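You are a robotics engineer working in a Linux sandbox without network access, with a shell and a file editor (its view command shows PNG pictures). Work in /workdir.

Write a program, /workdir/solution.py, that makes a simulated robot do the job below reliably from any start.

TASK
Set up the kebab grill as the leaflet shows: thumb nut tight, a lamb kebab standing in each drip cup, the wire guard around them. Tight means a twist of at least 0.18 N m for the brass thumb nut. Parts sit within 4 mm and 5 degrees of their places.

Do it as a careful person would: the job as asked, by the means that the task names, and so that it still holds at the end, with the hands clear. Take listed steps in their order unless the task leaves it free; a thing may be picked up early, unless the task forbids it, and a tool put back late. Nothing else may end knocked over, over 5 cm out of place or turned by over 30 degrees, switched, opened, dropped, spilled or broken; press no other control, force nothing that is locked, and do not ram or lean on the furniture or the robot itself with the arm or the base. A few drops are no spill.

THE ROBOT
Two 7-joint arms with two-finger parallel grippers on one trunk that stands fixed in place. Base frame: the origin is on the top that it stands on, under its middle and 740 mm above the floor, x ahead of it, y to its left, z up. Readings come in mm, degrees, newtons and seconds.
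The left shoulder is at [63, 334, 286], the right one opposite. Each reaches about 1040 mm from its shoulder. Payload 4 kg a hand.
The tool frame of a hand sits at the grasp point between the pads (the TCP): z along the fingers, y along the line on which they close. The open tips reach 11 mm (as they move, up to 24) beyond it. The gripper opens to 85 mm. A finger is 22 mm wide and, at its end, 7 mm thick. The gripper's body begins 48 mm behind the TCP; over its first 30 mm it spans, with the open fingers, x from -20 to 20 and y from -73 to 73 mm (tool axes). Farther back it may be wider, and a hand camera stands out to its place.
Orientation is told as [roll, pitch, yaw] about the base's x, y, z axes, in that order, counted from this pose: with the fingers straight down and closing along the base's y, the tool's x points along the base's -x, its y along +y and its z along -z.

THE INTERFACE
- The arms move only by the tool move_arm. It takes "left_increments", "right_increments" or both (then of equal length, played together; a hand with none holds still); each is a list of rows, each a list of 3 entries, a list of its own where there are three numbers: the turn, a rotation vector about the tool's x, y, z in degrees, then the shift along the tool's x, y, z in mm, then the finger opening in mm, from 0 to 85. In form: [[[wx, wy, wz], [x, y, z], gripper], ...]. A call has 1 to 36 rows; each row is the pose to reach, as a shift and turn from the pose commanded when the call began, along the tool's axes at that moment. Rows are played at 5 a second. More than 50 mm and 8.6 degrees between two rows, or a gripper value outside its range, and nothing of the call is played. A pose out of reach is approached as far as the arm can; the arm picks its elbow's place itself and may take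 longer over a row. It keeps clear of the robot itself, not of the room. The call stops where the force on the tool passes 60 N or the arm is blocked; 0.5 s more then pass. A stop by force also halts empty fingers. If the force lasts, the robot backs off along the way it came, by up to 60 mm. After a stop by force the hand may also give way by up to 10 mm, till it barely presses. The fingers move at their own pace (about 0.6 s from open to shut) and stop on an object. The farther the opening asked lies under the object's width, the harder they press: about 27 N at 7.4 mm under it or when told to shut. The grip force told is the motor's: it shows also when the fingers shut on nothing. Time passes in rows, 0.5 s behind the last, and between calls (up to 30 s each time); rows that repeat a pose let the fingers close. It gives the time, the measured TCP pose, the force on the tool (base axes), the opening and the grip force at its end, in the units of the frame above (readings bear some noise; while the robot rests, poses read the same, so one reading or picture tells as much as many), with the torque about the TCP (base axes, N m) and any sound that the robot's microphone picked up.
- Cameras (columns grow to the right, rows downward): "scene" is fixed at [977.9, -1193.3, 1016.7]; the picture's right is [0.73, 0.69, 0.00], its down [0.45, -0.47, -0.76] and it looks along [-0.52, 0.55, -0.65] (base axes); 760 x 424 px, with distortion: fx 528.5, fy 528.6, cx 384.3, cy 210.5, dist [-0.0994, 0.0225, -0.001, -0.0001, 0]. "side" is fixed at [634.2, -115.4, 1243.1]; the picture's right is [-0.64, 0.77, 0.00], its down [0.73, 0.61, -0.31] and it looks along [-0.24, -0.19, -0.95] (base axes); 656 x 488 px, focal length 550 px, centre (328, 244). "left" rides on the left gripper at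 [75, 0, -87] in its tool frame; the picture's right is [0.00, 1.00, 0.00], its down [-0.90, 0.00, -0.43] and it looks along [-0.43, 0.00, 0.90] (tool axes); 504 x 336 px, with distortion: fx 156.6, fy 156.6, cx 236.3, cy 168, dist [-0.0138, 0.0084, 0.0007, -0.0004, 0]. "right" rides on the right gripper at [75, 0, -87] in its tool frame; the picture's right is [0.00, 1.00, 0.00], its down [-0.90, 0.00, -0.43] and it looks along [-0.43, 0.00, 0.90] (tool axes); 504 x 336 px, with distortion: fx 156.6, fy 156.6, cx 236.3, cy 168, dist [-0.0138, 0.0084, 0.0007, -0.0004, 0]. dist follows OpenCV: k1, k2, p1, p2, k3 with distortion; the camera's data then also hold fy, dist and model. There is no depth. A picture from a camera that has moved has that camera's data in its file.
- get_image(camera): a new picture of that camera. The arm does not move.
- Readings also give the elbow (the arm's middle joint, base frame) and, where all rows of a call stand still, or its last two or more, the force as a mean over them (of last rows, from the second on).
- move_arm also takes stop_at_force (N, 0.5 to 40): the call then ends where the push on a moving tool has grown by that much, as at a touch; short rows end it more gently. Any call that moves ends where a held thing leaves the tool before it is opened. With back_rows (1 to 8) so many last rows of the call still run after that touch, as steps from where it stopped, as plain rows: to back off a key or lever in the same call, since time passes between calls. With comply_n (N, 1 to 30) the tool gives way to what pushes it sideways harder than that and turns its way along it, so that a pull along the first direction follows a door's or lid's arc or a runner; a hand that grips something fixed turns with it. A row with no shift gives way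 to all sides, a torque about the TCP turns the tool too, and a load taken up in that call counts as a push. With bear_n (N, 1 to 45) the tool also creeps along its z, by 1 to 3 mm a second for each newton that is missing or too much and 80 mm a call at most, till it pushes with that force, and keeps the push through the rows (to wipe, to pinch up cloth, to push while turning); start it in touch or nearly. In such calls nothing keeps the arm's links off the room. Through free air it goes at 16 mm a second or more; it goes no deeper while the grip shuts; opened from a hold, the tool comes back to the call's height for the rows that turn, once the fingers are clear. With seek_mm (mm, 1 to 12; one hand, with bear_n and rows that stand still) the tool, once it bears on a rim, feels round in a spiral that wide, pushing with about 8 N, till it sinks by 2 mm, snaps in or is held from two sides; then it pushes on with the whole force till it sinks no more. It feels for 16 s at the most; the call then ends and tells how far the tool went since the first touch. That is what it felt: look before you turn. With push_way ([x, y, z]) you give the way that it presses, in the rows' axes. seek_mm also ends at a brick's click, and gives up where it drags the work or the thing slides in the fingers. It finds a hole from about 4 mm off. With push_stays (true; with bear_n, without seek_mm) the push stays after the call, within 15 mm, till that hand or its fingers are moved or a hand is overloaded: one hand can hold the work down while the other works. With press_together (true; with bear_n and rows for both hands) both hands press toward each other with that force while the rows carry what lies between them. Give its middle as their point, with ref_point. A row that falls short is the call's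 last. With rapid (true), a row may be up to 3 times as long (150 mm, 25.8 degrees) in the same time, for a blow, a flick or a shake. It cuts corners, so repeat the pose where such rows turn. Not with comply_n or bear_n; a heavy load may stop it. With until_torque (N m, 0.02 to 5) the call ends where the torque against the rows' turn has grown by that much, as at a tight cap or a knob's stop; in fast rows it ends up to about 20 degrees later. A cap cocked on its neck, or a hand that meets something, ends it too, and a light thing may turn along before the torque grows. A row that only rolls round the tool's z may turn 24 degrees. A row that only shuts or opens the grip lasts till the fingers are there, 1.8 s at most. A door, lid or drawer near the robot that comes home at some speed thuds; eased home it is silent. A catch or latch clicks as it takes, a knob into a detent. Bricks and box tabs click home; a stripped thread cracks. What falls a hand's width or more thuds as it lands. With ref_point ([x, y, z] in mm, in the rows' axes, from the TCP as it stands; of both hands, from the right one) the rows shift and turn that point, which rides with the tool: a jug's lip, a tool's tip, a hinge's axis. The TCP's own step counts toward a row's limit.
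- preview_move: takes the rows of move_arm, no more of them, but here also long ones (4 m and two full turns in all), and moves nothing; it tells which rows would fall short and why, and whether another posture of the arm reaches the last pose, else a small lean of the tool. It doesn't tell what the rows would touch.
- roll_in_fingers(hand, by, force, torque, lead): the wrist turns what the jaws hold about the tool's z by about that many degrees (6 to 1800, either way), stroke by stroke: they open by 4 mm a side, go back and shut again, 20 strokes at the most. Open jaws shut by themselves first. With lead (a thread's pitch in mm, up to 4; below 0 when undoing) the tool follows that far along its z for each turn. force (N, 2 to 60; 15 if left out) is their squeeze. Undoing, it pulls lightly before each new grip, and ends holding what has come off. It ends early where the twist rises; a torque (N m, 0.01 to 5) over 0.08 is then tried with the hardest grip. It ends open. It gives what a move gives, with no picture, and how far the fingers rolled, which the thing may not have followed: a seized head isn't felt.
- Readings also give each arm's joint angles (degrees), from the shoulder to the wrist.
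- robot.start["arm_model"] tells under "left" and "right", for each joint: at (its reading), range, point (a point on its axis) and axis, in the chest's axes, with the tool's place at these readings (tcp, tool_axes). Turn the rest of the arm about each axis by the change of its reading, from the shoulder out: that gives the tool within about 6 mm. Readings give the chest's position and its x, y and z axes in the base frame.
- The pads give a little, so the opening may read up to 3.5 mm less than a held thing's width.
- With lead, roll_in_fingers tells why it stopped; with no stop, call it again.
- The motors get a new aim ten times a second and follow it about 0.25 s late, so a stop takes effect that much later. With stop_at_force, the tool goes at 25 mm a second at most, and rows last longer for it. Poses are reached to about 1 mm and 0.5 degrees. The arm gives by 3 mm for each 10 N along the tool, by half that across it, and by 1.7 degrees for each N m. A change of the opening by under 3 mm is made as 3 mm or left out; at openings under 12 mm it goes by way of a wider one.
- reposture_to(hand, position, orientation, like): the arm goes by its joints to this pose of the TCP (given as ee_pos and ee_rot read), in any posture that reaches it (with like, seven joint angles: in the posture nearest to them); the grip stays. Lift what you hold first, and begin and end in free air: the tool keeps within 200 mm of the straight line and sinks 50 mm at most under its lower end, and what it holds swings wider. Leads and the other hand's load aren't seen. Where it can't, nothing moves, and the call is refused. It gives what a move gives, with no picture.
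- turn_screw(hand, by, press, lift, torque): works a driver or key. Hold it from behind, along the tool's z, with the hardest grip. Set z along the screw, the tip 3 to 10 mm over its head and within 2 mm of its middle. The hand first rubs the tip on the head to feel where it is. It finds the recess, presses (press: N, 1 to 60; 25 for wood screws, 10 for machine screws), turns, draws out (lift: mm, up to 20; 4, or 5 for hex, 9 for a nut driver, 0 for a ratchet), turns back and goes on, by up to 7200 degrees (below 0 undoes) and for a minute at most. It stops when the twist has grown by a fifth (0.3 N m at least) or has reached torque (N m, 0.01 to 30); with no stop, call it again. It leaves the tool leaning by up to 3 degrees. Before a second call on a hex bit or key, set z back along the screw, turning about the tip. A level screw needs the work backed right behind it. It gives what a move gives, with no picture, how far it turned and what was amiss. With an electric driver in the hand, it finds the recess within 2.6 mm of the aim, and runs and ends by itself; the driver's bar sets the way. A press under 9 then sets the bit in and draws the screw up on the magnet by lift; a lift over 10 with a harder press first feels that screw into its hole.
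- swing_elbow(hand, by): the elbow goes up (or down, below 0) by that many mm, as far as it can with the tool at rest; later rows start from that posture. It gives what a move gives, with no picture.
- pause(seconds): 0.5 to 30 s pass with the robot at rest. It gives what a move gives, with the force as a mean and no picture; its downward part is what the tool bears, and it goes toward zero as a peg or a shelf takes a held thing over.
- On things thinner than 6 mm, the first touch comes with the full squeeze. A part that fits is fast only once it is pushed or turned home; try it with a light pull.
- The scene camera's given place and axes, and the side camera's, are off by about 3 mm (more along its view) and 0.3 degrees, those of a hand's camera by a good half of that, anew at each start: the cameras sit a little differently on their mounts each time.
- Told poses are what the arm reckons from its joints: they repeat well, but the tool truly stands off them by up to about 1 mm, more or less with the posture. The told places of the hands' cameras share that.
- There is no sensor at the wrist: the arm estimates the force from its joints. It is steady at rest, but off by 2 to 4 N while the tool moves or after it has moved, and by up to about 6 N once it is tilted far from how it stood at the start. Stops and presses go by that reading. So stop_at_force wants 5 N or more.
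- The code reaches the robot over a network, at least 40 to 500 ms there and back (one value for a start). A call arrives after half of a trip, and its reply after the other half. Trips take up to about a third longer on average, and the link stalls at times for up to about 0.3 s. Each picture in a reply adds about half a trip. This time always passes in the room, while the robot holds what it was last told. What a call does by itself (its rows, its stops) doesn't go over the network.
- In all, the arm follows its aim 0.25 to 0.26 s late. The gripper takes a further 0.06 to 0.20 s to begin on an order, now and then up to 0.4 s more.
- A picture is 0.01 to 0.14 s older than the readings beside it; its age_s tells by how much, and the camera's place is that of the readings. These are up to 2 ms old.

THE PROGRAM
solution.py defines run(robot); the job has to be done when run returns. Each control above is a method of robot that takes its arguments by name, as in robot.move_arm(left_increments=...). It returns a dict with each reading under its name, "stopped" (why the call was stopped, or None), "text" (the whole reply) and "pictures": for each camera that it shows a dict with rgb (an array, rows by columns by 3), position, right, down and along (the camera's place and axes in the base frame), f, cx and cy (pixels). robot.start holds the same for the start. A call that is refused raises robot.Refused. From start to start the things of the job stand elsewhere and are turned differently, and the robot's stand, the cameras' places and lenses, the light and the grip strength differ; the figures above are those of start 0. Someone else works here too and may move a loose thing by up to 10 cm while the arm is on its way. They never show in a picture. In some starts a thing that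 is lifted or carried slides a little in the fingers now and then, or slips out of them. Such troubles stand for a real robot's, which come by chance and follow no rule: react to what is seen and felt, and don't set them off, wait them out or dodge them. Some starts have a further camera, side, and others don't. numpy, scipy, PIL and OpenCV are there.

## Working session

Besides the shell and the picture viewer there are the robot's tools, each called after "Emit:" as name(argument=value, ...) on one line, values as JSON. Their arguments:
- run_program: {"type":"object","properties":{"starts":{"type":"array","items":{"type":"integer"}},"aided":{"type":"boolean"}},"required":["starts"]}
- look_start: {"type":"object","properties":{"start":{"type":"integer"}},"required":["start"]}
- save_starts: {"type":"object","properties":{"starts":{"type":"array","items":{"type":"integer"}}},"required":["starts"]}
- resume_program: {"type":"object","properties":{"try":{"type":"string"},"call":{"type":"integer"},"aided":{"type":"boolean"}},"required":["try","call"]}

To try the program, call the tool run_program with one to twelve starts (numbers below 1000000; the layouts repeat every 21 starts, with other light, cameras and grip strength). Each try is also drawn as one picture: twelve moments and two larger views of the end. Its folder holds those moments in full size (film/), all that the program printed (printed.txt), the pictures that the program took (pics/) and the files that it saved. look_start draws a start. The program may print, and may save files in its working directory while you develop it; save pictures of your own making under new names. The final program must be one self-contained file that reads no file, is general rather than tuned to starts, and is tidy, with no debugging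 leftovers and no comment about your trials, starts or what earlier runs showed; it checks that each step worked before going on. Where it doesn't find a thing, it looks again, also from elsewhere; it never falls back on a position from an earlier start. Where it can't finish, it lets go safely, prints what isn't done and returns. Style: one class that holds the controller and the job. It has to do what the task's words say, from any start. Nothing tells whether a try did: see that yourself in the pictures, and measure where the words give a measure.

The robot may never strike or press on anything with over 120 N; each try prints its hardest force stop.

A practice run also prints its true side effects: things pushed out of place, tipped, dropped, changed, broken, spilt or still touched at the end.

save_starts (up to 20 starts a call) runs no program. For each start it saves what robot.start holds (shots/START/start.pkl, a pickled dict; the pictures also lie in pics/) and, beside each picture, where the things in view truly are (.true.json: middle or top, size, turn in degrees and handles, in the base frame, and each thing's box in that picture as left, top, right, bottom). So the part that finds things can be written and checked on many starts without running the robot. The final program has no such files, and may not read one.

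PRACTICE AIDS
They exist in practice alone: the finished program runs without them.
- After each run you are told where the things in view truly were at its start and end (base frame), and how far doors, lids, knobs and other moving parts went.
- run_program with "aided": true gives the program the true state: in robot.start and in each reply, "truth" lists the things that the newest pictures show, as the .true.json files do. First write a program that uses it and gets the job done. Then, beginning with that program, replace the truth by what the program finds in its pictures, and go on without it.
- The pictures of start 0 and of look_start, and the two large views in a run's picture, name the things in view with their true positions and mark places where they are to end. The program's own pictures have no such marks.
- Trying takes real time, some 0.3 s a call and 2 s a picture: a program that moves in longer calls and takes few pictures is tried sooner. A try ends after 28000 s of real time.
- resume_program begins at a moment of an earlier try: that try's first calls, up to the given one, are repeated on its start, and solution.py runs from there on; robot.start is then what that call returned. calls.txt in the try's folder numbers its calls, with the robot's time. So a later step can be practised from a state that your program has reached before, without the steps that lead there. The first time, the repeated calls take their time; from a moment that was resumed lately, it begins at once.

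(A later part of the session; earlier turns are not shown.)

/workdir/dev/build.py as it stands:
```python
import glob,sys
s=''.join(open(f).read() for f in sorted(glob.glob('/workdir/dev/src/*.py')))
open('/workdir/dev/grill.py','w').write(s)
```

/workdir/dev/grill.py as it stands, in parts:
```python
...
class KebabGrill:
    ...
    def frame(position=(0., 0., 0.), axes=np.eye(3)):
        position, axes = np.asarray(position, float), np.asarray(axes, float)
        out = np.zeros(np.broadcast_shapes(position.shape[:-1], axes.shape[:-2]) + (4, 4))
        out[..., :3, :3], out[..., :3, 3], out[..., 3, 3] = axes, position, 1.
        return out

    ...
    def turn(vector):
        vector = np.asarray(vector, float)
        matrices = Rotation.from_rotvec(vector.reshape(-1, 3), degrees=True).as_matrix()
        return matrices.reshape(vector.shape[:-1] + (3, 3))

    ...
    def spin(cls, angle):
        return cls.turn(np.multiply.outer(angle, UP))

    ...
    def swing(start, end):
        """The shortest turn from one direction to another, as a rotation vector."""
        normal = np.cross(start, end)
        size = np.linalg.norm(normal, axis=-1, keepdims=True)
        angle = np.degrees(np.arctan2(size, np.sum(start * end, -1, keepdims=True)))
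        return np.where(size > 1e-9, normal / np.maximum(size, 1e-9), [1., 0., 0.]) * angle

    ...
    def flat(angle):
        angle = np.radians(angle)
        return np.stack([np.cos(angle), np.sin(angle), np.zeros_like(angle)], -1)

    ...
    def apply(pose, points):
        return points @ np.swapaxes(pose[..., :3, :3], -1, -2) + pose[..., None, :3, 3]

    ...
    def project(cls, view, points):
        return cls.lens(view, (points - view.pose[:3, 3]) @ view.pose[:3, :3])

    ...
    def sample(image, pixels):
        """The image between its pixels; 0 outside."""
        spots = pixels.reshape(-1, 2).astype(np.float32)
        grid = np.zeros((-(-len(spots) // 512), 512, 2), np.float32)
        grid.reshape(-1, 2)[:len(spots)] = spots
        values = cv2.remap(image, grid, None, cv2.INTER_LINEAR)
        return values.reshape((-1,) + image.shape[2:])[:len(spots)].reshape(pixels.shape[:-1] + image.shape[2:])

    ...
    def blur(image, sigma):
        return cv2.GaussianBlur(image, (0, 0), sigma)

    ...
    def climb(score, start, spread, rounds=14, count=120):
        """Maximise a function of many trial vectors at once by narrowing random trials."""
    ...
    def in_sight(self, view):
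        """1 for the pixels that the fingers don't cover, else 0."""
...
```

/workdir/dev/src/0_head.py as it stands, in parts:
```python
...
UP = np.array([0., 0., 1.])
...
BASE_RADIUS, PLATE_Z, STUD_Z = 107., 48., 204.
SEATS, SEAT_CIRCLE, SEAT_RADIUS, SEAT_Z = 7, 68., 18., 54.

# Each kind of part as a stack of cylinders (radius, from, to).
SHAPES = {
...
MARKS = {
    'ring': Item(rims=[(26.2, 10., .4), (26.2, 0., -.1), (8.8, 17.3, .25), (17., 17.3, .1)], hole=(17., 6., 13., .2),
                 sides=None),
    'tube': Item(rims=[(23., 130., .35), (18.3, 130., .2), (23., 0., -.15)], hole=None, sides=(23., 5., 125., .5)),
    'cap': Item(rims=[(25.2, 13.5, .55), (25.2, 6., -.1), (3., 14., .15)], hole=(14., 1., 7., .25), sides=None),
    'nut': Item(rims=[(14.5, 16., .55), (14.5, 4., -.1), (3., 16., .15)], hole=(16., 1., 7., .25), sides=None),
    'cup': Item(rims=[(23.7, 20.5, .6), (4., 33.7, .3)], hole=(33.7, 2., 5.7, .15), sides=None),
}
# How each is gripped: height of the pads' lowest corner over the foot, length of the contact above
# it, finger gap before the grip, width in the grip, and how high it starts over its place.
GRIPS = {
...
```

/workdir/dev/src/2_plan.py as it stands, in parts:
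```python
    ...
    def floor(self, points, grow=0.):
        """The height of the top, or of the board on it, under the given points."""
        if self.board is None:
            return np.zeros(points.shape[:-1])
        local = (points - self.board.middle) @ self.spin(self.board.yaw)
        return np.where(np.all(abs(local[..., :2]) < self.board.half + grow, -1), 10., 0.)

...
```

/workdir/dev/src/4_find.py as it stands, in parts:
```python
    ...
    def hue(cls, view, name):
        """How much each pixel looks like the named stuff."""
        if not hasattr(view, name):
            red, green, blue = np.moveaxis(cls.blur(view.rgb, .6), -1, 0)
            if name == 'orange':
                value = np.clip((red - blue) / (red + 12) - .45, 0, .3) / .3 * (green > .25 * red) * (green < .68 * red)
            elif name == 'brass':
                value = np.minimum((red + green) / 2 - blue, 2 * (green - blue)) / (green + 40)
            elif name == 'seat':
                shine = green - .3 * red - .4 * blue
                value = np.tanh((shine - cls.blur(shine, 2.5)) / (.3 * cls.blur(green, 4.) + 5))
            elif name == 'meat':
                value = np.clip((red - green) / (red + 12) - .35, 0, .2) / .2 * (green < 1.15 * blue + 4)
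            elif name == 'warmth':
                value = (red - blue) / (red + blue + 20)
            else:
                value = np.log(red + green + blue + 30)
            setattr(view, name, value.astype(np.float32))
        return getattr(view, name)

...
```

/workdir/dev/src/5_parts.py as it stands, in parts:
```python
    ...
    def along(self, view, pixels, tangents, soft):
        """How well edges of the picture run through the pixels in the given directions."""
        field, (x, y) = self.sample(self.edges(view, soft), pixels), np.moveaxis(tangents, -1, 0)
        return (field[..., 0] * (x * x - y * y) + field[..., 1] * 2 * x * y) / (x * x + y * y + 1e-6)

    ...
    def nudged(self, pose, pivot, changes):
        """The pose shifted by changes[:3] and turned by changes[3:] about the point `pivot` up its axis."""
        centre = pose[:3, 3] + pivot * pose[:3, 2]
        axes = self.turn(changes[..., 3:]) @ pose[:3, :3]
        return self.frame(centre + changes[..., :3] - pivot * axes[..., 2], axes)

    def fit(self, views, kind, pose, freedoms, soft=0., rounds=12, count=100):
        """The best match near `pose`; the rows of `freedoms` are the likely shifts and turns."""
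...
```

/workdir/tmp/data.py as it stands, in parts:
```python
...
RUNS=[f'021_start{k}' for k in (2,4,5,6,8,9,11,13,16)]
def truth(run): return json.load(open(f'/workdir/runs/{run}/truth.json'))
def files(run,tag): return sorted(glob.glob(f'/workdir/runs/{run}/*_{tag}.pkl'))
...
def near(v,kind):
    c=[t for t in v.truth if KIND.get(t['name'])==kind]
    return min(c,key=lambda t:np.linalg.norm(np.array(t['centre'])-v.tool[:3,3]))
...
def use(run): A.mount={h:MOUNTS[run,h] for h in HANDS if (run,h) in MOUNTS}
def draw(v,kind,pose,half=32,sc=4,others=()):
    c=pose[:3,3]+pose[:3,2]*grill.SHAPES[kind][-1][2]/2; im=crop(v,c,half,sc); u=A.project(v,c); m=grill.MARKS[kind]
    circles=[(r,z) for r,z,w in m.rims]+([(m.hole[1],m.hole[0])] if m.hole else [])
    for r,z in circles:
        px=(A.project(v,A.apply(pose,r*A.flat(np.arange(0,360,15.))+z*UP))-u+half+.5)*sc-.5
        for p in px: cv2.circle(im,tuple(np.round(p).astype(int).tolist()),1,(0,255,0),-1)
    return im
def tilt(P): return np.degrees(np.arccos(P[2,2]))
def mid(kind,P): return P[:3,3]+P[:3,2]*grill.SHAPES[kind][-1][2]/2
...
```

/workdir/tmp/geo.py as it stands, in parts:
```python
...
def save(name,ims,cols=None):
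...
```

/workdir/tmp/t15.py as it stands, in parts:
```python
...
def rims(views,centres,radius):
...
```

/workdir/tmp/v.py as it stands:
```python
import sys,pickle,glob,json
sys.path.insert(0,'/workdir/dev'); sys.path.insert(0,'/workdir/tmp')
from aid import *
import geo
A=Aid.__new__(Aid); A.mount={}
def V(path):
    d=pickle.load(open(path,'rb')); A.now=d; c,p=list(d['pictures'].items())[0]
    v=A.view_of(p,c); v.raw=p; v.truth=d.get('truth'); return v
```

```bash
cd /workdir; python - <<'E'
p='/workdir/dev/src/0_head.py'; s=open(p).read()
s=s.replace('''hole=(33.7, 2., 5.7, .15), sides=None),
''','''hole=(33.7, 2., 5.7, .15), sides=None),
    'kebab': Item(rims=[(6., 180., .4)], hole=None, sides=(6.2, 146., 177., .6)),
    'guard': Item(rims=[(97.5, 147., .5), (97.5, 75.5, .25), (97.5, 15., .25)], hole=None, sides=None),
''')
s=s.replace("SEAT_Z = 7, 68., 18., 54.\n","SEAT_Z = 7, 68., 18., 54.\nBOARD_HALF, BOARD_Z = np.array([110., 150.]), 10.\n")
open(p,'w').write(s)
p='/workdir/dev/src/4_find.py'; s=open(p).read()
s=s.replace('''            elif name == 'warmth':''','''            elif name == 'relief':
                value = np.tanh((cls.hue(view, 'light') - cls.blur(cls.hue(view, 'light'), 15.)) / .4)
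            elif name == 'warmth':''')
open(p,'w').write(s)
E
cat >> dev/src/5_parts.py <<'E'

    def refit(self, views, kind, pose, shift=3., lean=16.):
        """Fit a loose part, first roughly and then finely. Returns its pose and how well it shows."""
        freedoms = np.diag([shift, shift, shift, lean, lean, 0.])[:5]
        pose, _ = self.fit(views, kind, pose, freedoms, 1.2, 9, 120)
        return self.fit(views, kind, pose, freedoms / 2.5, 0., 9, 80)

    def sights(self, view, points):
        """How much a picture counts for each point: nothing where it's hidden, more where it's near."""
        shown = self.sample(self.in_sight(view), self.project(view, points)) > .9
        return shown * (300 / np.linalg.norm(points - view.pose[:3, 3], axis=-1)) ** 3

    def witnesses(self, views, point, most=4):
        """The pictures that show the surroundings of a point best."""
        points = point + 20 * self.flat(np.arange(0., 360., 90.))
        weights = np.array([self.sights(view, points).min() for view in views])
        return [views[index] for index in np.argsort(-weights)[:most] if weights[index] > 0]

    def mapped(self, views, grid, measure):
        """The mean over the pictures of `measure(view, points)` on a grid of points."""
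        total, weight = np.zeros(grid.shape[:-1]), np.full(grid.shape[:-1], .3)
        for view in views:
            share = self.sights(view, grid)
            shown = share > .1
            if shown.any():
                total[shown] += share[shown] * measure(view, grid[shown])
                weight[shown] += share[shown]
        return (total / weight).astype(np.float32)

    def disc_map(self, views, grid, radius, stuff=None, sign=1.):
        """How much there seems to be a disc at each point, with more of `stuff` in it than around it."""
        around = radius * self.flat(np.linspace(0., 360., int(14 + radius / 6), endpoint=False))

        def measure(view, points):
            middle, rim = self.project(view, points[:, None]), self.project(view, points[:, None] + around)
            value = self.along(view, rim, np.roll(rim, 1, axis=1) - np.roll(rim, -1, axis=1), 1.2).mean(axis=1)
            if stuff is None:
                return value
            inside, outside = (self.sample(self.hue(view, stuff), middle + share * (rim - middle)) for share in (.65, 1.35))
            return .6 * value + .4 * np.clip(sign * (inside - outside) / .15, -1, 1).mean(axis=1)

        return self.mapped(views, grid, measure)

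    @staticmethod
    def peaks(scores, grid, least, most):
        spots = np.argwhere((scores == ndimage.maximum_filter(scores, 11)) & (scores > least))
        return [grid[tuple(spot)] for spot in sorted(spots, key=lambda spot: -scores[tuple(spot)])[:most]]

    @staticmethod
    def grid(low, high, step=4.):
        return np.stack(np.meshgrid(np.arange(low[0], high[0], step), np.arange(low[1], high[1], step), [0.]), -1)[:, :, 0]

    def find_slab(self, views, grid, height, half, stuff, sign):
        """The likeliest rectangle with more of `stuff` in it than around it: middle, yaw and score."""
        image = self.mapped(views, grid + height * UP,
                            lambda view, points: sign * self.sample(self.hue(view, stuff), self.project(view, points)))
        corner, step = grid[0, 0], grid[0, 1, 0] - grid[0, 0, 0]
        outward = self.flat(np.arange(0., 360., 90.))[:, None]
        border = (outward + np.linspace(-.8, .8, 7)[:, None] * np.cross(UP, outward)) * [*half, 0.]

        def score(trials, reach=5.):
            poses = self.frame(trials * [1, 1, 0], self.spin(trials[:, 2]))
            inside, outside = (self.sample(image, (self.apply(poses, points.reshape(-1, 3)) - corner)[..., :2] / step)
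                               for points in (border - reach * outward, border + reach * outward))
            sides = np.tanh((inside - outside) / .2).reshape(len(trials), 4, -1).mean(axis=-1)
            return (sides.mean(axis=1) + sides.min(axis=1)) / 2

        spots = grid[::3, ::3].reshape(-1, 3)
        trials = np.vstack([spots + yaw * UP for yaw in np.arange(0., 180., 10.)])
        best, top = self.climb(score, trials[score(trials, 12.).argmax()], [6., 6., 4.])
        return Item(middle=best * [1, 1, 0], yaw=best[2], half=half, score=top)

    def roughness(self, views, pose):
        """How uneven the face of a supposed cap looks."""
        points = np.vstack([radius * self.flat(np.arange(0., 360., 20.)) for radius in (8., 12., 16., 20.)])
        slopes = points + UP
        shades = [self.sample(self.hue(view, 'light'), self.project(view, self.apply(pose, points + 14 * UP))) for view in views]
        return np.median([np.std(shade - slopes @ np.linalg.lstsq(slopes, shade)[0]) for shade in shades])

    def identify(self, views, point, kinds=('cup', 'cap', 'ring')):
        """The part whose widest rim is at about `point`."""
        views, found = self.witnesses(views, point), []
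        for kind in kinds if views else ():
            pose, score = self.refit(views, kind, self.frame(point - MARKS[kind].rims[0][1] * UP), 4.)
            if kind == 'cap':
                score -= np.clip(3 * (self.roughness(views, pose) - .04), 0, .3)
            found.append(Item(kind=kind, pose=pose, score=score, placed=False))
        return max(found, key=lambda part: part.score, default=None)

    def find_small(self, views, grid, known=()):
        """The cups, the cap, the ring and the nut, but for those at the known places."""
        found = []
        discs = np.maximum(*(self.disc_map(views, grid + height * UP, 23.5, 'warmth', -1.) for height in (14., 27.)))
        nuts = self.disc_map(views, grid + 21 * UP, 14.5, 'brass')
        for scores, most, kinds in ((discs, 12, ('cup', 'cap', 'ring')), (nuts, 4, ('nut',))):
            for point in self.peaks(scores, grid + 21 * UP, .45, most):
                if all(np.hypot(*(point - place)[:2]) > 20 for place in known) and np.hypot(*(point - self.grill)[:2]) > 115:
                    found.append(self.identify(views, point, kinds))
        return [part for part in found if part and part.score > .35]

    def find_tube(self, views, grid):
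        """The glass tube, standing or lying."""
        tops = self.peaks(self.disc_map(views, grid + 135 * UP, 22.), grid + 135 * UP, .25, 3)
        guesses = [self.frame(top - 130 * UP) for top in tops]
        bar = self.find_slab(views, grid, 25., (65., 23.), 'warmth', -1.)
        axis = self.flat(bar.yaw)
        guesses.append(self.frame(bar.middle + 25 * UP - 65 * axis, self.turn(self.swing(UP, axis))))
        found = []
        for guess in guesses:
            seen = self.witnesses(views, guess[:3, 3] + 100 * guess[:3, 2])
            if seen:
                pose, score = self.refit(seen, 'tube', guess, 4., 3.)
                found.append(Item(kind='tube', pose=pose, score=score, placed=False))
        return sorted(found, key=lambda part: -part.score)

    def kebab_score(self, view, poses):
        """How much there seems to be meat under a dark handle at each pose."""
        meat, handle = (self.project(view, self.apply(poses, np.linspace(*span)[:, None] * UP))
                        for span in ((50., 135., 10), (148., 176., 5)))
        return (self.sample(self.hue(view, 'meat'), meat).mean(axis=-1) * self.sample(self.hue(view, 'black'), handle).mean(axis=-1)) ** .5
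E
python - <<'E'
p='/workdir/dev/src/4_find.py'; s=open(p).read()
s=s.replace('''            elif name == 'warmth':''','''            elif name == 'black':
                value = np.clip((1.15 * np.median(red) - red) / (.5 * np.median(red)), 0, 1)
            elif name == 'warmth':''')
open(p,'w').write(s)
E
python dev/build.py; cd tmp; cat > t17.py <<'E'
from data import *
ims=[]
for r in RUNS:
    use(r); sv=[V(f) for f in files(r,'survey')]; G=np.array(truth(r)[0]['centre'])*[1,1,0]; A.grill=G
    g=A.grid(G+[-240,-680,0],G+[270,100,0]); t0=time.time()
    b=A.find_slab(sv,g,10.,grill.BOARD_HALF,'relief',1.); t1=time.time()
    ps=A.find_small(sv,g); t2=time.time(); tb=A.find_tube(sv,g); t3=time.time()
    T=[t for t in truth(r) if KIND.get(t['name']) in('cup','cap','ring','tube')]
    s=''
    for p in ps+tb:
        c=mid(p.kind,p.pose); d=[np.linalg.norm(c-t['centre']) for t in T]; k=np.argmin(d)
        s+=' %s%.2f'%(p.kind[:2],p.score)+(('' if KIND[T[k]['name']]==p.kind else '!!')+'/%d/%d'%(d[k],tilt(p.pose)-T[k]['tilt']) if d[k]<12 else '(%d,%d,%d;%d)'%(*(p.pose[:3,3]-G),tilt(p.pose)))
    print(r[9:],'board',(b.middle-G)[:2],'%.1f %.2f'%(b.yaw,b.score),'t %.1f %.1f %.1f'%(t1-t0,t2-t1,t3-t2),'\n   ',s)
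    nut=max([p for p in ps if p.kind=='nut'],key=lambda p:p.score)
    allv=[V(f) for f in sorted(glob.glob(f'../runs/{r}/*.pkl'))[1:]]
    ims+=[draw(v,'nut',nut.pose,20,4) for v in A.witnesses(allv,nut.pose[:3,3],3)]
geo.save('a.png',ims,9)
E
python t17.py
```

```text
2 board [ 129.11 -297.23] 0.1 0.55 t 0.4 4.7 0.7 
     cu0.81(51,-261,8;0) ca0.92/0/2 cu0.83/1/2 cu0.79/1/0 cu0.81/1/0 cu0.75/1/0 cu0.50/1/0 ri0.83/0/-1 cu0.51/0/-1 nu0.87(-30,-469,0;4) tu0.82/0/0 tu0.45(-189,-286,9;17) tu0.24(-213,-429,4;2) tu0.23(37,-74,9;17)
4 board [ 128.82 -299.23] -0.3 0.52 t 0.3 3.9 0.7 
     cu0.69(52,-259,8;1) cu0.69/1/2 cu0.69/0/3 cu0.65/1/-2 cu0.72/0/3 cu0.63/2/2 ri0.76/0/3 ca0.79/0/4 cu0.39/2/-5 nu0.76(9,-506,0;8) tu0.75/1/0 tu0.23(-233,-282,12;15) tu0.21(84,-476,11;84) tu0.16(-205,-217,13;5)
5 board [ 127.14 -289.67] 2.8 0.56 t 0.2 4.2 0.7 
     cu0.72(50,-251,8;1) cu0.70/1/1 cu0.76/0/2 cu0.68/2/4 cu0.73/2/1 ca0.83/1/-1 ri0.80/2/3 cu0.75/1/2 cu0.49/2/-2 nu0.77(-111,-461,0;8) tu0.81/0/0 tu0.32(32,-253,10;83) tu0.20(-224,-197,9;5) tu0.11(81,-81,5;1)
6 board [  59.7  -291.66] 0.2 0.60 t 0.2 4.1 0.7 
     cu0.80(50,-252,8;0) cu0.81/1/1 cu0.80/0/1 cu0.75/1/1 cu0.86/0/2 cu0.88/1/1 cu0.69/1/-2 ca0.93/0/1 ri0.85/1/3 nu0.82(139,-321,8;3) tu0.37(-57,-62,-2;3) tu0.19(77,-378,2;2) tu0.18(48,-346,9;83) tu0.11(82,-81,4;2)
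8 board [  58.33 -289.08] -0.9 0.57 t 0.2 4.2 0.8 
     cu0.79(51,-294,9;2) cu0.80/0/1 cu0.82/0/-1 cu0.74/0/1 cu0.81/0/-2 cu0.54/0/-2 cu0.78/1/1 ca0.92/0/-1 ri0.85/0/0 nu0.69(179,-352,6;39) nu0.35(158,-667,5;33) tu0.78/0/0 tu0.36(-57,-60,-1;4) tu0.13(-18,-508,22;88) tu0.12(79,-79,5;1)
9 board [ -60.7  -282.99] 0.3 0.48 t 0.2 4.0 0.7 
     cu0.79(51,-244,9;2) cu0.72/1/1 cu0.87/0/1 cu0.78/0/1 ri0.83/1/2 cu0.73/0/-2 ca0.91/0/0 cu0.73/1/0 cu0.49/2/-3 nu0.51(-84,-316,2;10) tu0.72/0/0 tu0.38(-59,-58,1;5) tu0.23(131,-336,8;81) tu0.19(-177,-675,9;11)
11 board [  31.75 -291.08] -1.9 0.69 t 0.2 5.5 1.0 
     cu0.76(48,-252,8;1) ca0.89/1/1 cu0.83/1/1 cu0.81/1/1 cu0.78/1/0 cu0.80/1/3 cu0.45/1/-3 ri0.79/0/2 cu0.41/2/-4 nu0.82(-71,-365,9;6) tu0.60/0/0 tu0.39(-55,-63,2;6) tu0.26(-57,-280,22;94) tu0.11(82,-84,4;1)
13 board [ 129.02 -289.57] -0.4 0.50 t 0.4 6.0 0.7 
     cu0.72(48,-250,8;3) cu0.74/1/3 cu0.72/1/2 cu0.74/1/2 cu0.77/1/1 cu0.81/1/3 ca0.88/1/3 ri0.80/1/3 cu0.38/1/-5 nu0.80(-7,-315,9;1) tu0.68/1/0 tu0.39(-56,-61,3;6) tu0.25(106,-340,8;84) tu0.17(-188,-292,10;3)
16 board [  58.79 -285.65] -0.3 0.59 t 0.2 3.8 0.8 
     cu0.73(49,-253,7;2) cu0.71/1/2 cu0.79/0/1 cu0.76/0/2 ri0.79/0/2 ca0.68/1/-5 cu0.61/1/1 cu0.53/1/3 cu0.46/1/2 nu0.78(52,-360,8;3) tu0.71/0/0 tu0.20(-51,-495,0;80) tu0.17(164,-38,2;3) tu0.14(-152,-684,3;2)
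```

View /workdir/tmp/a.png

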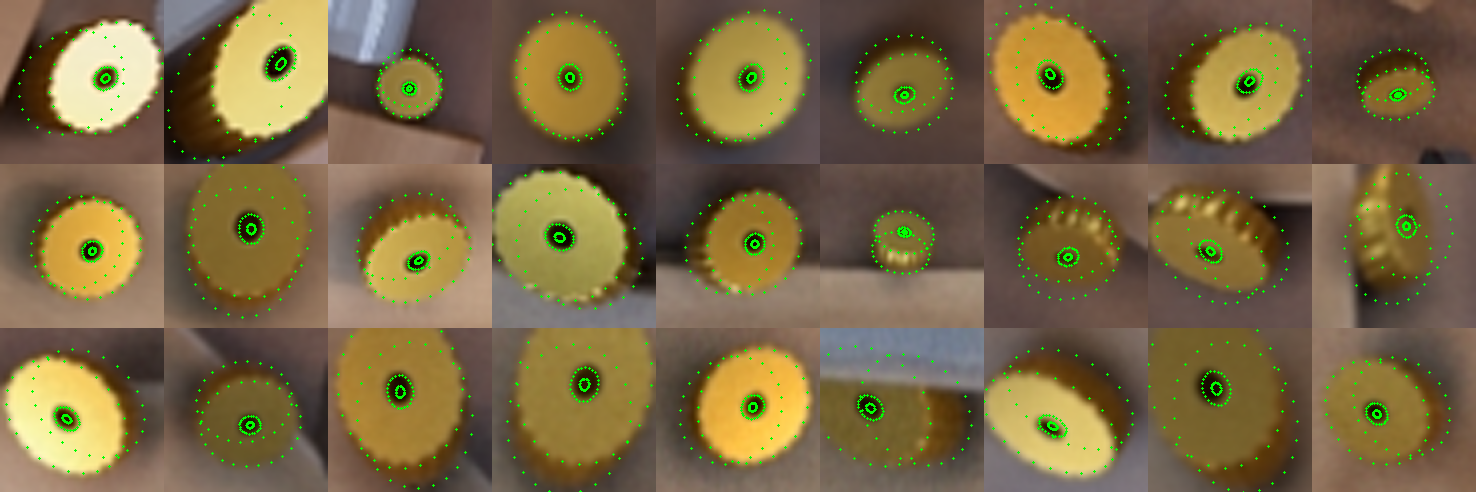

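```bash
cd /workdir/tmp; cat > t18.py <<'E'
from data import *
ims=[]
for r in [RUNS[i] for i in (0,3,5,6)]:
    use(r); sv=[V(f) for f in files(r,'survey')]; G=np.array(truth(r)[0]['centre'])*[1,1,0]; A.grill=G
    g=A.grid(G+[-240,-680,0],G+[270,100,0])
    for nm,z,f in (('relief',10,lambda m:128+128*m),('light',10,lambda m:128+150*(m-np.median(m))),('warmth',25,lambda m:100+400*m)):
        m=A.mapped(sv,g+z*UP,lambda v,p:A.sample(A.hue(v,nm),A.project(v,p)))
        ims.append(cv2.resize(f(m).clip(0,255).astype(np.uint8),None,fx=2,fy=2))
geo.save('a.png',ims,6)
E
python t18.py
```

```text
(no output)
```

View /workdir/tmp/a.png

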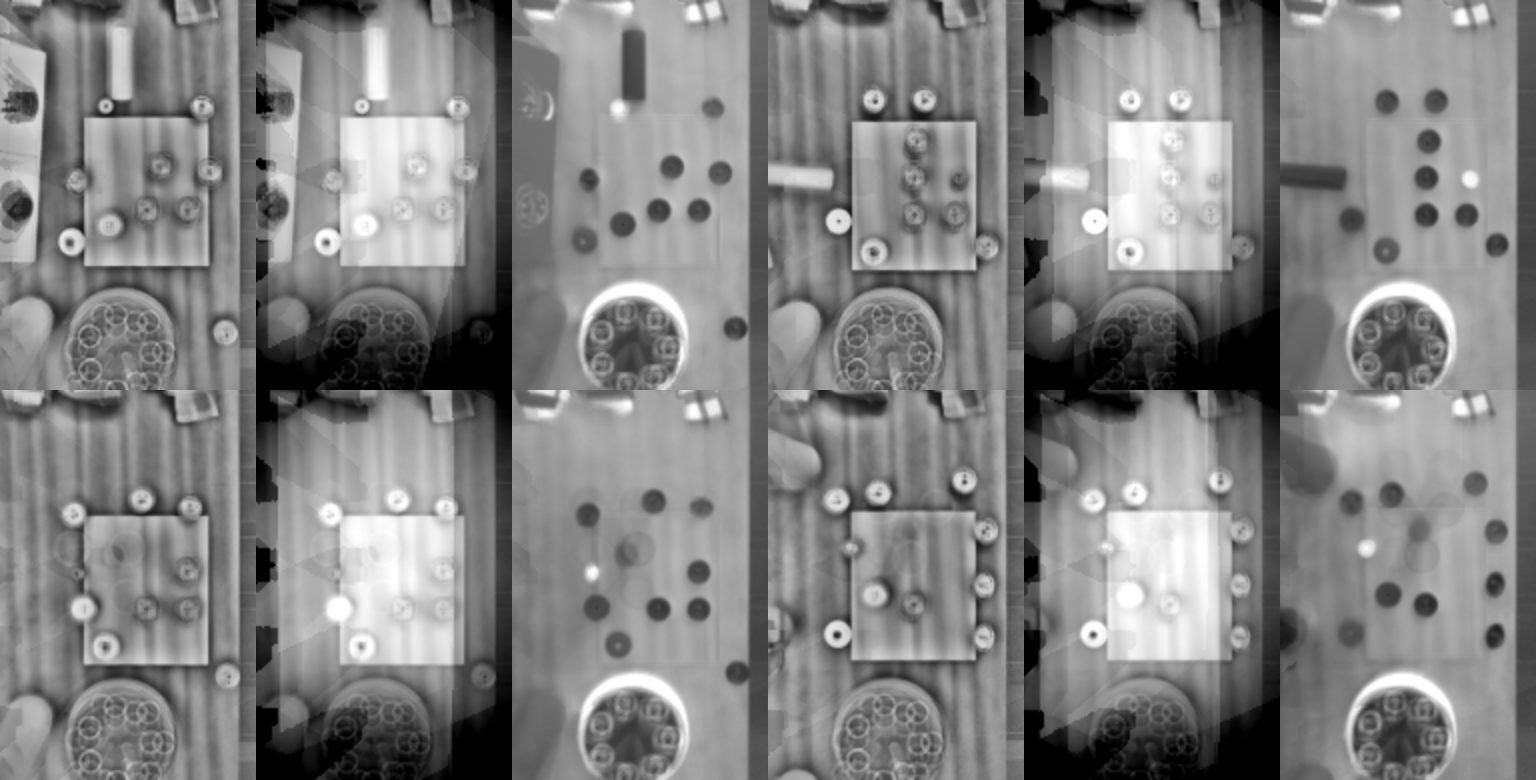

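```bash
cd /workdir; python - <<'E'
p='/workdir/dev/src/0_head.py'; s=open(p).read()
s=s.replace("np.array([110., 150.])","np.array([124., 148.])")
open(p,'w').write(s)
p='/workdir/dev/src/5_parts.py'; s=open(p).read()
a=s.index("    def identify"); b=s.index("    def find_small")
s=s[:a]+'''    def identify(self, views, point, kinds=('cup', 'cap', 'ring')):
        """The part whose widest rim is at about `point`; it may lean on something."""
        views, found = self.witnesses(views, point), []
        for lean in ([0., 0., 0.], *(30 * self.flat(np.arange(0., 360., 90.)))) if views else ():
            for kind in kinds:
                pivot = MARKS[kind].rims[0][1]
                guess = self.nudged(self.frame(point - pivot * UP), pivot, np.r_[0., 0., 0., lean])
                pose, score = self.refit(views, kind, guess, 4., 14.)
                if kind == 'cap':
                    score -= np.clip(3 * (self.roughness(views, pose) - .04), 0, .3)
                found.append(Item(kind=kind, pose=pose, score=score, placed=False))
            found.sort(key=lambda part: -part.score)
            if found[0].score > .66:
                break
            kinds = [part.kind for part in found[:1]]
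        return found[0] if found else None

'''+s[b:]
open(p,'w').write(s)
E
python dev/build.py; cd tmp; sed -i 's/G+\[-240,-680,0\]/G+[-330,-700,0]/; s/for p in ps+tb:/for p in ps+tb[:2]:/' t17.py; python t17.py; cat > t19.py <<'E'
from data import *
from scipy import ndimage
ims=[]
for r in RUNS:
    use(r); sv=[V(f) for f in files(r,'far')]; G=np.array(truth(r)[0]['centre'])*[1,1,0]; A.grill=G
    g=A.grid(G+[-330,-700,0],G+[270,700,0]); t0=time.time()
    M=A.mapped(sv,g+165*UP,lambda v,p:A.kebab_score(v,A.frame(p-165*UP)))
    pk=A.peaks(M,np.dstack([g,M]),.1,10)
    T=np.array([t['centre'] for t in truth(r) if 'kebab' in t['name']])
    s=' '.join('%.2f'%p[3]+('/%d'%d if (d:=np.hypot(*(T-p[:3])[:,:2].T).min())<12 else '(%d,%d)'%tuple(p[:2]-G[:2])) for p in pk)
    t1=time.time()
    M=A.disc_map(sv,g+147*UP,97.5); pk=A.peaks(M,np.dstack([g,M]),.1,3)
    P,sc=A.fit(A.witnesses(sv,pk[0][:3]+147*UP),'guard',A.frame(pk[0][:3]),np.diag([3,3,2,1,1,0.])[:5],1.)
    print(r[9:],s,'%.1f'%(t1-t0),'\n   guard',[('%.2f'%p[3],*(p[:2]-G[:2]).round().tolist()) for p in pk],P[:3,3]-G,'%.1f %.2f %.1f'%(tilt(P),sc,time.time()-t1))
E
python t19.py
```

```text
2 board [  50.18 -296.81] 0.6 0.84 t 0.5 7.4 0.9 
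     cu0.83/1/2 cu0.81(51,-261,8;1) ca0.92/0/2 cu0.74/1/0 cu0.79/1/0 ri0.83/0/-1 cu0.75/1/0 cu0.50/1/-1 cu0.52/0/0 nu0.87(-30,-469,0;5) tu0.46(-190,-286,5;16) tu0.25(69,-267,11;83)
4 board [  54.26 -294.97] 1.8 0.91 t 0.4 7.7 1.1 
     cu0.69(52,-259,8;1) cu0.69/1/2 cu0.69/0/3 cu0.72/0/3 cu0.65/0/-2 cu0.63/2/2 ri0.76/0/3 ca0.79/0/4 cu0.39/1/-4 nu0.76(9,-506,1;8) tu0.75/1/0 tu0.39(-48,-67,2;8)
5 board [  50.42 -289.82] -1.0 0.93 t 0.3 7.1 1.6 
     cu0.72(50,-251,8;1) cu0.70/1/1 cu0.68/2/4 cu0.76/0/2 cu0.73/2/1 ca0.83/1/-1 ri0.80/2/3 cu0.75/0/2 cu0.49/2/-2 nu0.77(-110,-461,-1;7) tu0.81/0/0 tu0.32(32,-252,11;83)
6 board [  51.41 -289.85] 0.7 1.00 t 0.5 6.5 0.7 
     cu0.80(50,-252,8;0) cu0.81/1/1 cu0.80/0/1 cu0.75/1/1 cu0.86/1/2 cu0.88/1/1 cu0.69/1/-2 ri0.85/1/3 ca0.93/0/1 nu0.82(139,-322,9;2) tu0.37(-57,-62,-2;3) tu0.26(54,-433,7;87)
8 board [ -41.66 -289.84] -0.6 0.61 t 0.3 7.2 1.1 
     cu0.80/0/1 cu0.79(52,-294,9;2) cu0.82/1/-1 cu0.74/1/1 cu0.81/0/-2 cu0.78/0/1 cu0.54/0/-2 ri0.85/0/0 ca0.92/0/-1 nu0.68(179,-352,6;38) nu0.35(158,-667,5;33) tu0.78/0/0 tu0.37(-57,-59,-1;4)
9 board [  54.   -280.24] 1.0 0.92 t 0.3 7.5 1.0 
     cu0.79(51,-244,9;2) cu0.87/0/1 cu0.72/1/1 cu0.78/0/1 cu0.73/0/-2 ri0.83/1/3 ca0.91/0/0 cu0.73/1/0 cu0.49/2/-4 nu0.52(-81,-315,3;22) tu0.72/0/0 tu0.36(130,-239,7;11)
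11 board [ -43.28 -285.63] -3.6 0.64 t 0.3 5.8 1.0 
     cu0.77(49,-252,8;1) ca0.89/1/1 cu0.81/1/1 cu0.78/1/0 cu0.83/1/1 cu0.80/1/3 cu0.45/1/-3 ri0.79/1/2 cu0.41/2/-4 nu0.82(-71,-365,9;6) tu0.60/0/0 tu0.39(-55,-63,2;6)
13 board [  49.31 -292.66] -2.0 0.73 t 0.3 5.4 0.8 
     cu0.72(48,-250,8;3) cu0.74/1/2 cu0.72/1/2 cu0.74/1/2 ca0.88/1/2 cu0.77/1/1 ri0.80/1/3 cu0.81/1/3 cu0.38/1/-5 nu0.80(-7,-315,9;1) tu0.68/1/0 tu0.39(-56,-61,3;6)
16 board [  50.97 -293.62] -0.0 0.80 t 0.3 7.1 0.8 
     cu0.73(49,-253,7;2) cu0.79/0/1 cu0.76/0/3 cu0.71/1/2 ri0.79/0/2 ca0.68/1/-5 cu0.53/1/3 cu0.61/1/1 cu0.46/1/2 nu0.78(53,-360,8;3) tu0.71/0/0 tu0.19(-52,-495,0;80)
2 0.51/5 0.50/6 0.49/4 0.49/5 0.48/4 0.47(-10,216) 0.40/2 0.2 
   guard [('0.64', 18.0, 464.0), ('0.20', -34.0, 72.0), ('0.20', 18.0, 68.0)] [ 20.36 466.     2.93] 0.7 0.63 0.5
4 0.43(-6,212) 0.42/7 0.40/3 0.38/1 0.37/6 0.36/2 0.28/2 0.2 
   guard [('0.54', -2.0, 440.0), ('0.22', -18.0, 28.0), ('0.21', 14.0, 68.0)] [ -1.36 442.73   1.67] 0.6 0.56 0.7
5 0.44/1 0.43/3 0.42/2 0.37(-6,220) 0.36/0 0.35/6 0.32/4 0.10(106,272) 0.2 
   guard [('0.61', 10.0, 492.0), ('0.19', 106.0, 88.0), ('0.19', -10.0, 28.0)] [  8.53 490.85   1.04] 0.5 0.70 0.7
6 0.35/4 0.34(-10,224) 0.32/3 0.32/1 0.32/3 0.22/4 0.22(22,156) 0.2 
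   guard [('0.64', 34.0, 456.0), ('0.20', 22.0, 68.0), ('0.18', -18.0, 28.0)] [ 38.16 457.9    1.14] 1.1 0.64 0.8
8 0.44/6 0.43/1 0.42(-6,228) 0.41/1 0.39/7 0.38/7 0.32/1 0.2 
   guard [('0.61', 10.0, 436.0), ('0.21', 18.0, 72.0), ('0.16', -2.0, 40.0)] [ 11.13 437.31   2.26] 0.7 0.63 0.8
9 0.40/4 0.38/3 0.38(-10,232) 0.33/1 0.29/3 0.22(22,164) 0.20/4 0.2 
   guard [('0.64', 14.0, 436.0), ('0.20', 18.0, 72.0), ('0.19', -22.0, 28.0)] [ 15.53 437.24   1.35] 0.5 0.63 0.7
11 0.41/3 0.40/3 0.39/7 0.39/4 0.38/11 0.35/6 0.30(-10,224) 0.2 
   guard [('0.66', -18.0, 504.0), ('0.22', -14.0, 76.0), ('0.22', 34.0, 80.0)] [-16.23 504.45   1.95] 0.7 0.61 0.7
13 0.49(-10,220) 0.48/6 0.48/7 0.42/0 0.41/2 0.39/1 0.36/5 0.2 
   guard [('0.56', 30.0, 424.0), ('0.22', 14.0, 72.0), ('0.22', -22.0, 28.0)] [ 28.82 420.68   1.09] 0.8 0.62 0.7
16 0.41/6 0.40/3 0.39/2 0.38/4 0.35/4 0.33(-6,220) 0.22/5 0.2 
   guard [('0.64', 2.0, 500.0), ('0.21', -18.0, 28.0), ('0.21', -34.0, 76.0)] [  4.56 498.98   1.76] 0.5 0.62 0.7
```

```bash
cd /workdir/tmp; cat > t20.py <<'E'
from data import *
class B(Aid):
    def climb(s,score,start,spread,*a,**k):
        r=Aid.climb(score,start,spread,*a,**k); G=s.grill
        print('  coarse',start-G,score(start[None],12.),'->',r[0]-G,r[1],'truth',[score(np.array([s.true]),q) for q in (12.,5.)]); return r
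b=B.__new__(B)
for r,true,args in ((RUNS[0],(245,-841,0),(25.,(65.,23.),'warmth',-1.)),(RUNS[3],(66,-629,94),(25.,(65.,23.),'warmth',-1.)),(RUNS[4],(295,-590,0),(10.,(124,148),'relief',1.)),(RUNS[6],(295,-90,0),(10.,(124,148),'relief',1.))):
    use(r); sv=[V(f) for f in files(r,'survey')]; G=np.array(truth(r)[0]['centre'])*[1,1,0]; b.grill=G; b.true=np.array(true,float)
    if true[2]==0 and args[0]==25: b.true[2]=90
    if true[2]==94: b.true[2]=4
    g=A.grid(G+[-330,-700,0],G+[270,100,0]); b.find_slab(sv,g,*args)
E
python t20.py
```

```text
  coarse [  18. -244.  160.] [0.65] -> [  14.54 -246.01  159.33] 0.4865139 truth [array([0.69], dtype=float32), array([0.4], dtype=float32)]
  coarse [  54. -364.   90.] [0.64] -> [  52.25 -362.25   93.52] 0.35753554 truth [array([0.47], dtype=float32), array([0.25], dtype=float32)]
  coarse [ -42. -292.    0.] [0.56] -> [ -41.66 -289.84   -0.59] 0.61030376 truth [array([0.38], dtype=float32), array([0.59], dtype=float32)]
  coarse [ -42. -280.    0.] [0.6] -> [ -43.28 -285.63   -3.63] 0.64357615 truth [array([0.38], dtype=float32), array([0.45], dtype=float32)]
```

```bash
cd /workdir; python - <<'E'
p='/workdir/dev/src/5_parts.py'; s=open(p).read()
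a=s.index("    def find_slab"); b=s.index("    def roughness")
s=s[:a]+'''    def mosaic(self, views, grid, stuff):
        return self.mapped(views, grid, lambda view, points: self.sample(self.hue(view, stuff), self.project(view, points)))

    def slabs(self, image, grid, half, most):
        """The likeliest rectangles that are brighter in the image than their border, as (x, y, yaw)."""
        reach = np.full(2, 4 * (np.hypot(*half) // 4) + 24)
        offsets, yaws, scores = self.grid(-reach, reach + 1), np.arange(0., 180., 7.5), []
        for yaw in yaws:
            beyond = (abs(offsets @ self.spin(yaw))[..., :2] - half).max(axis=-1)
            inside, border = beyond < 0, (beyond > 2) & (beyond < 16)
            scores.append(cv2.filter2D(image, -1, inside / inside.sum() - border / border.sum()))
        return self.peaks(np.max(scores, axis=0), grid + yaws[np.argmax(scores, axis=0), None] * UP, .05, most)

    def find_board(self, views, grid):
        """The board that some of the parts lie on, or None."""
        image = self.mosaic(views, grid + BOARD_Z * UP, 'pale')
        outward = self.flat(np.arange(0., 360., 90.))[:, None]
        border = (outward + np.linspace(-.95, .95, 24)[:, None] * np.cross(UP, outward)) * [*BOARD_HALF, 0.]

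        def score(trials):
            poses = self.frame(trials * [1, 1, 0], self.spin(trials[:, 2]))
            inside, outside = (self.sample(image, (self.apply(poses, points.reshape(-1, 3)) - grid[0, 0])[..., :2] / 4)
                               for points in (border - 3 * outward, border + 3 * outward))
            return np.tanh((inside - outside) / .5).mean(axis=1)

        fits = [self.climb(score, guess, [6., 6., 3.], count=200) for guess in self.slabs(image, grid, BOARD_HALF, 3)]
        best, top = max(fits, key=lambda fit: fit[1], default=(None, 0.))
        return Item(middle=best * [1, 1, 0], yaw=best[2], score=top) if top > .2 else None

'''+s[b:]
s=s.replace('''        bar = self.find_slab(views, grid, 25., (65., 23.), 'warmth', -1.)
        axis = self.flat(bar.yaw)
        guesses.append(self.frame(bar.middle + 25 * UP - 65 * axis, self.turn(self.swing(UP, axis))))
''','''        for x, y, yaw in self.slabs(-self.mosaic(views, grid + 27 * UP, 'warmth'), grid, (65., 23.), 3):
            guesses.append(self.frame([x, y, 27.] - 65 * self.flat(yaw), self.turn(self.swing(UP, self.flat(yaw)))))
''')
s=s.replace('''    def grid(low, high, step=4.):
        return np.stack(np.meshgrid(np.arange(low[0], high[0], step), np.arange(low[1], high[1], step), [0.]), -1)[:, :, 0]''','''    def grid(low, high):
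        """Points on the top, 4 mm apart."""
        return np.stack(np.meshgrid(np.arange(low[0], high[0], 4.), np.arange(low[1], high[1], 4.), [0.]), -1)[:, :, 0]''')
open(p,'w').write(s)
p='/workdir/dev/src/4_find.py'; s=open(p).read()
a=s.index("            elif name == 'relief'"); b=s.index("            elif name == 'black'")
s=s[:a]+'''            elif name == 'pale':
                value = np.tanh(2 * np.log((red + green + 20) / (np.median(red + green) + 20)) - 8 * np.maximum(blue / (red + 5) - .85, 0))
'''+s[b:]
open(p,'w').write(s)
p='/workdir/dev/src/2_plan.py'; s=open(p).read()
s=s.replace("self.board.half + grow, -1), 10., 0.)","BOARD_HALF + grow, -1), BOARD_Z, 0.)")
open(p,'w').write(s)
E
python dev/build.py; cd tmp; sed -i "s/b=A.find_slab(sv,g,10.,grill.BOARD_HALF,'relief',1.)/b=A.find_board(sv,g)/; s/ps=A.find_small(sv,g);/ps=A.find_small(sv,g) if len(sys.argv)>1 else [];/; /nut=max/,\$d" t17.py; python t17.py
```

```text
2 board [  51.02 -298.94] 0.0 0.82 t 0.3 0.0 1.4 
     tu0.86/0/0 tu0.46(-190,-286,5;16)
4 board [  50.97 -296.94] -0.0 0.74 t 0.3 0.0 1.6 
     tu0.75/1/0 tu0.39(-48,-67,2;8)
5 board [  50.49 -289.42] -0.1 0.64 t 0.2 0.0 1.0 
     tu0.81/0/0 tu0.32(32,-252,11;83)
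6 board [  51.03 -290.95] -0.0 0.83 t 0.2 0.0 1.0 
     tu0.37(-57,-62,-2;3) tu0.20(48,-345,9;81)
8 board [  49.22 -290.94] -0.1 0.74 t 0.2 0.0 1.1 
     tu0.78/0/0 tu0.37(-57,-59,-1;4)
9 board [  50.99 -281.01] 0.0 0.76 t 0.2 0.0 1.2 
     tu0.72/0/0 tu0.36(130,-239,7;11)
11 board [  48.99 -290.96] -0.0 0.79 t 0.2 0.0 1.0 
     tu0.60/0/0 tu0.39(-55,-63,2;6)
13 board [  48.97 -288.94] 0.0 0.67 t 0.2 0.0 1.0 
     tu0.68/1/0 tu0.39(-56,-61,3;6)
16 board [  50.73 -289.6 ] 0.1 0.70 t 0.2 0.0 1.5 
     tu0.71/0/0 tu0.17(127,-616,4;6)
```

```bash
cd /workdir/tmp; cat > t21.py <<'E'
from data import *
r=RUNS[3]; use(r); sv=[V(f) for f in files(r,'survey')]; G=np.array(truth(r)[0]['centre'])*[1,1,0]; A.grill=G
g=A.grid(G+[-330,-700,0],G+[270,100,0]); m=A.mosaic(sv,g+27*UP,'warmth')
print(A.slabs(-m,g,(65.,23.),6))
ims=[cv2.resize((100+400*m).clip(0,255).astype(np.uint8),(252,336))]+[(v.rgb*(.5+.5*A.in_sight(v)[...,None])).astype(np.uint8) for v in sv[2:4]]
geo.save('a.png',ims,3)
E
python t21.py
```

```text
[array([ 242., -361.,    0.]), array([ 278., -353.,   30.]), array([ 294., -585.,   90.]), array([ 298., -661.,   90.]), array([ 330., -553.,    0.]), array([  70., -629.,    0.])]
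```

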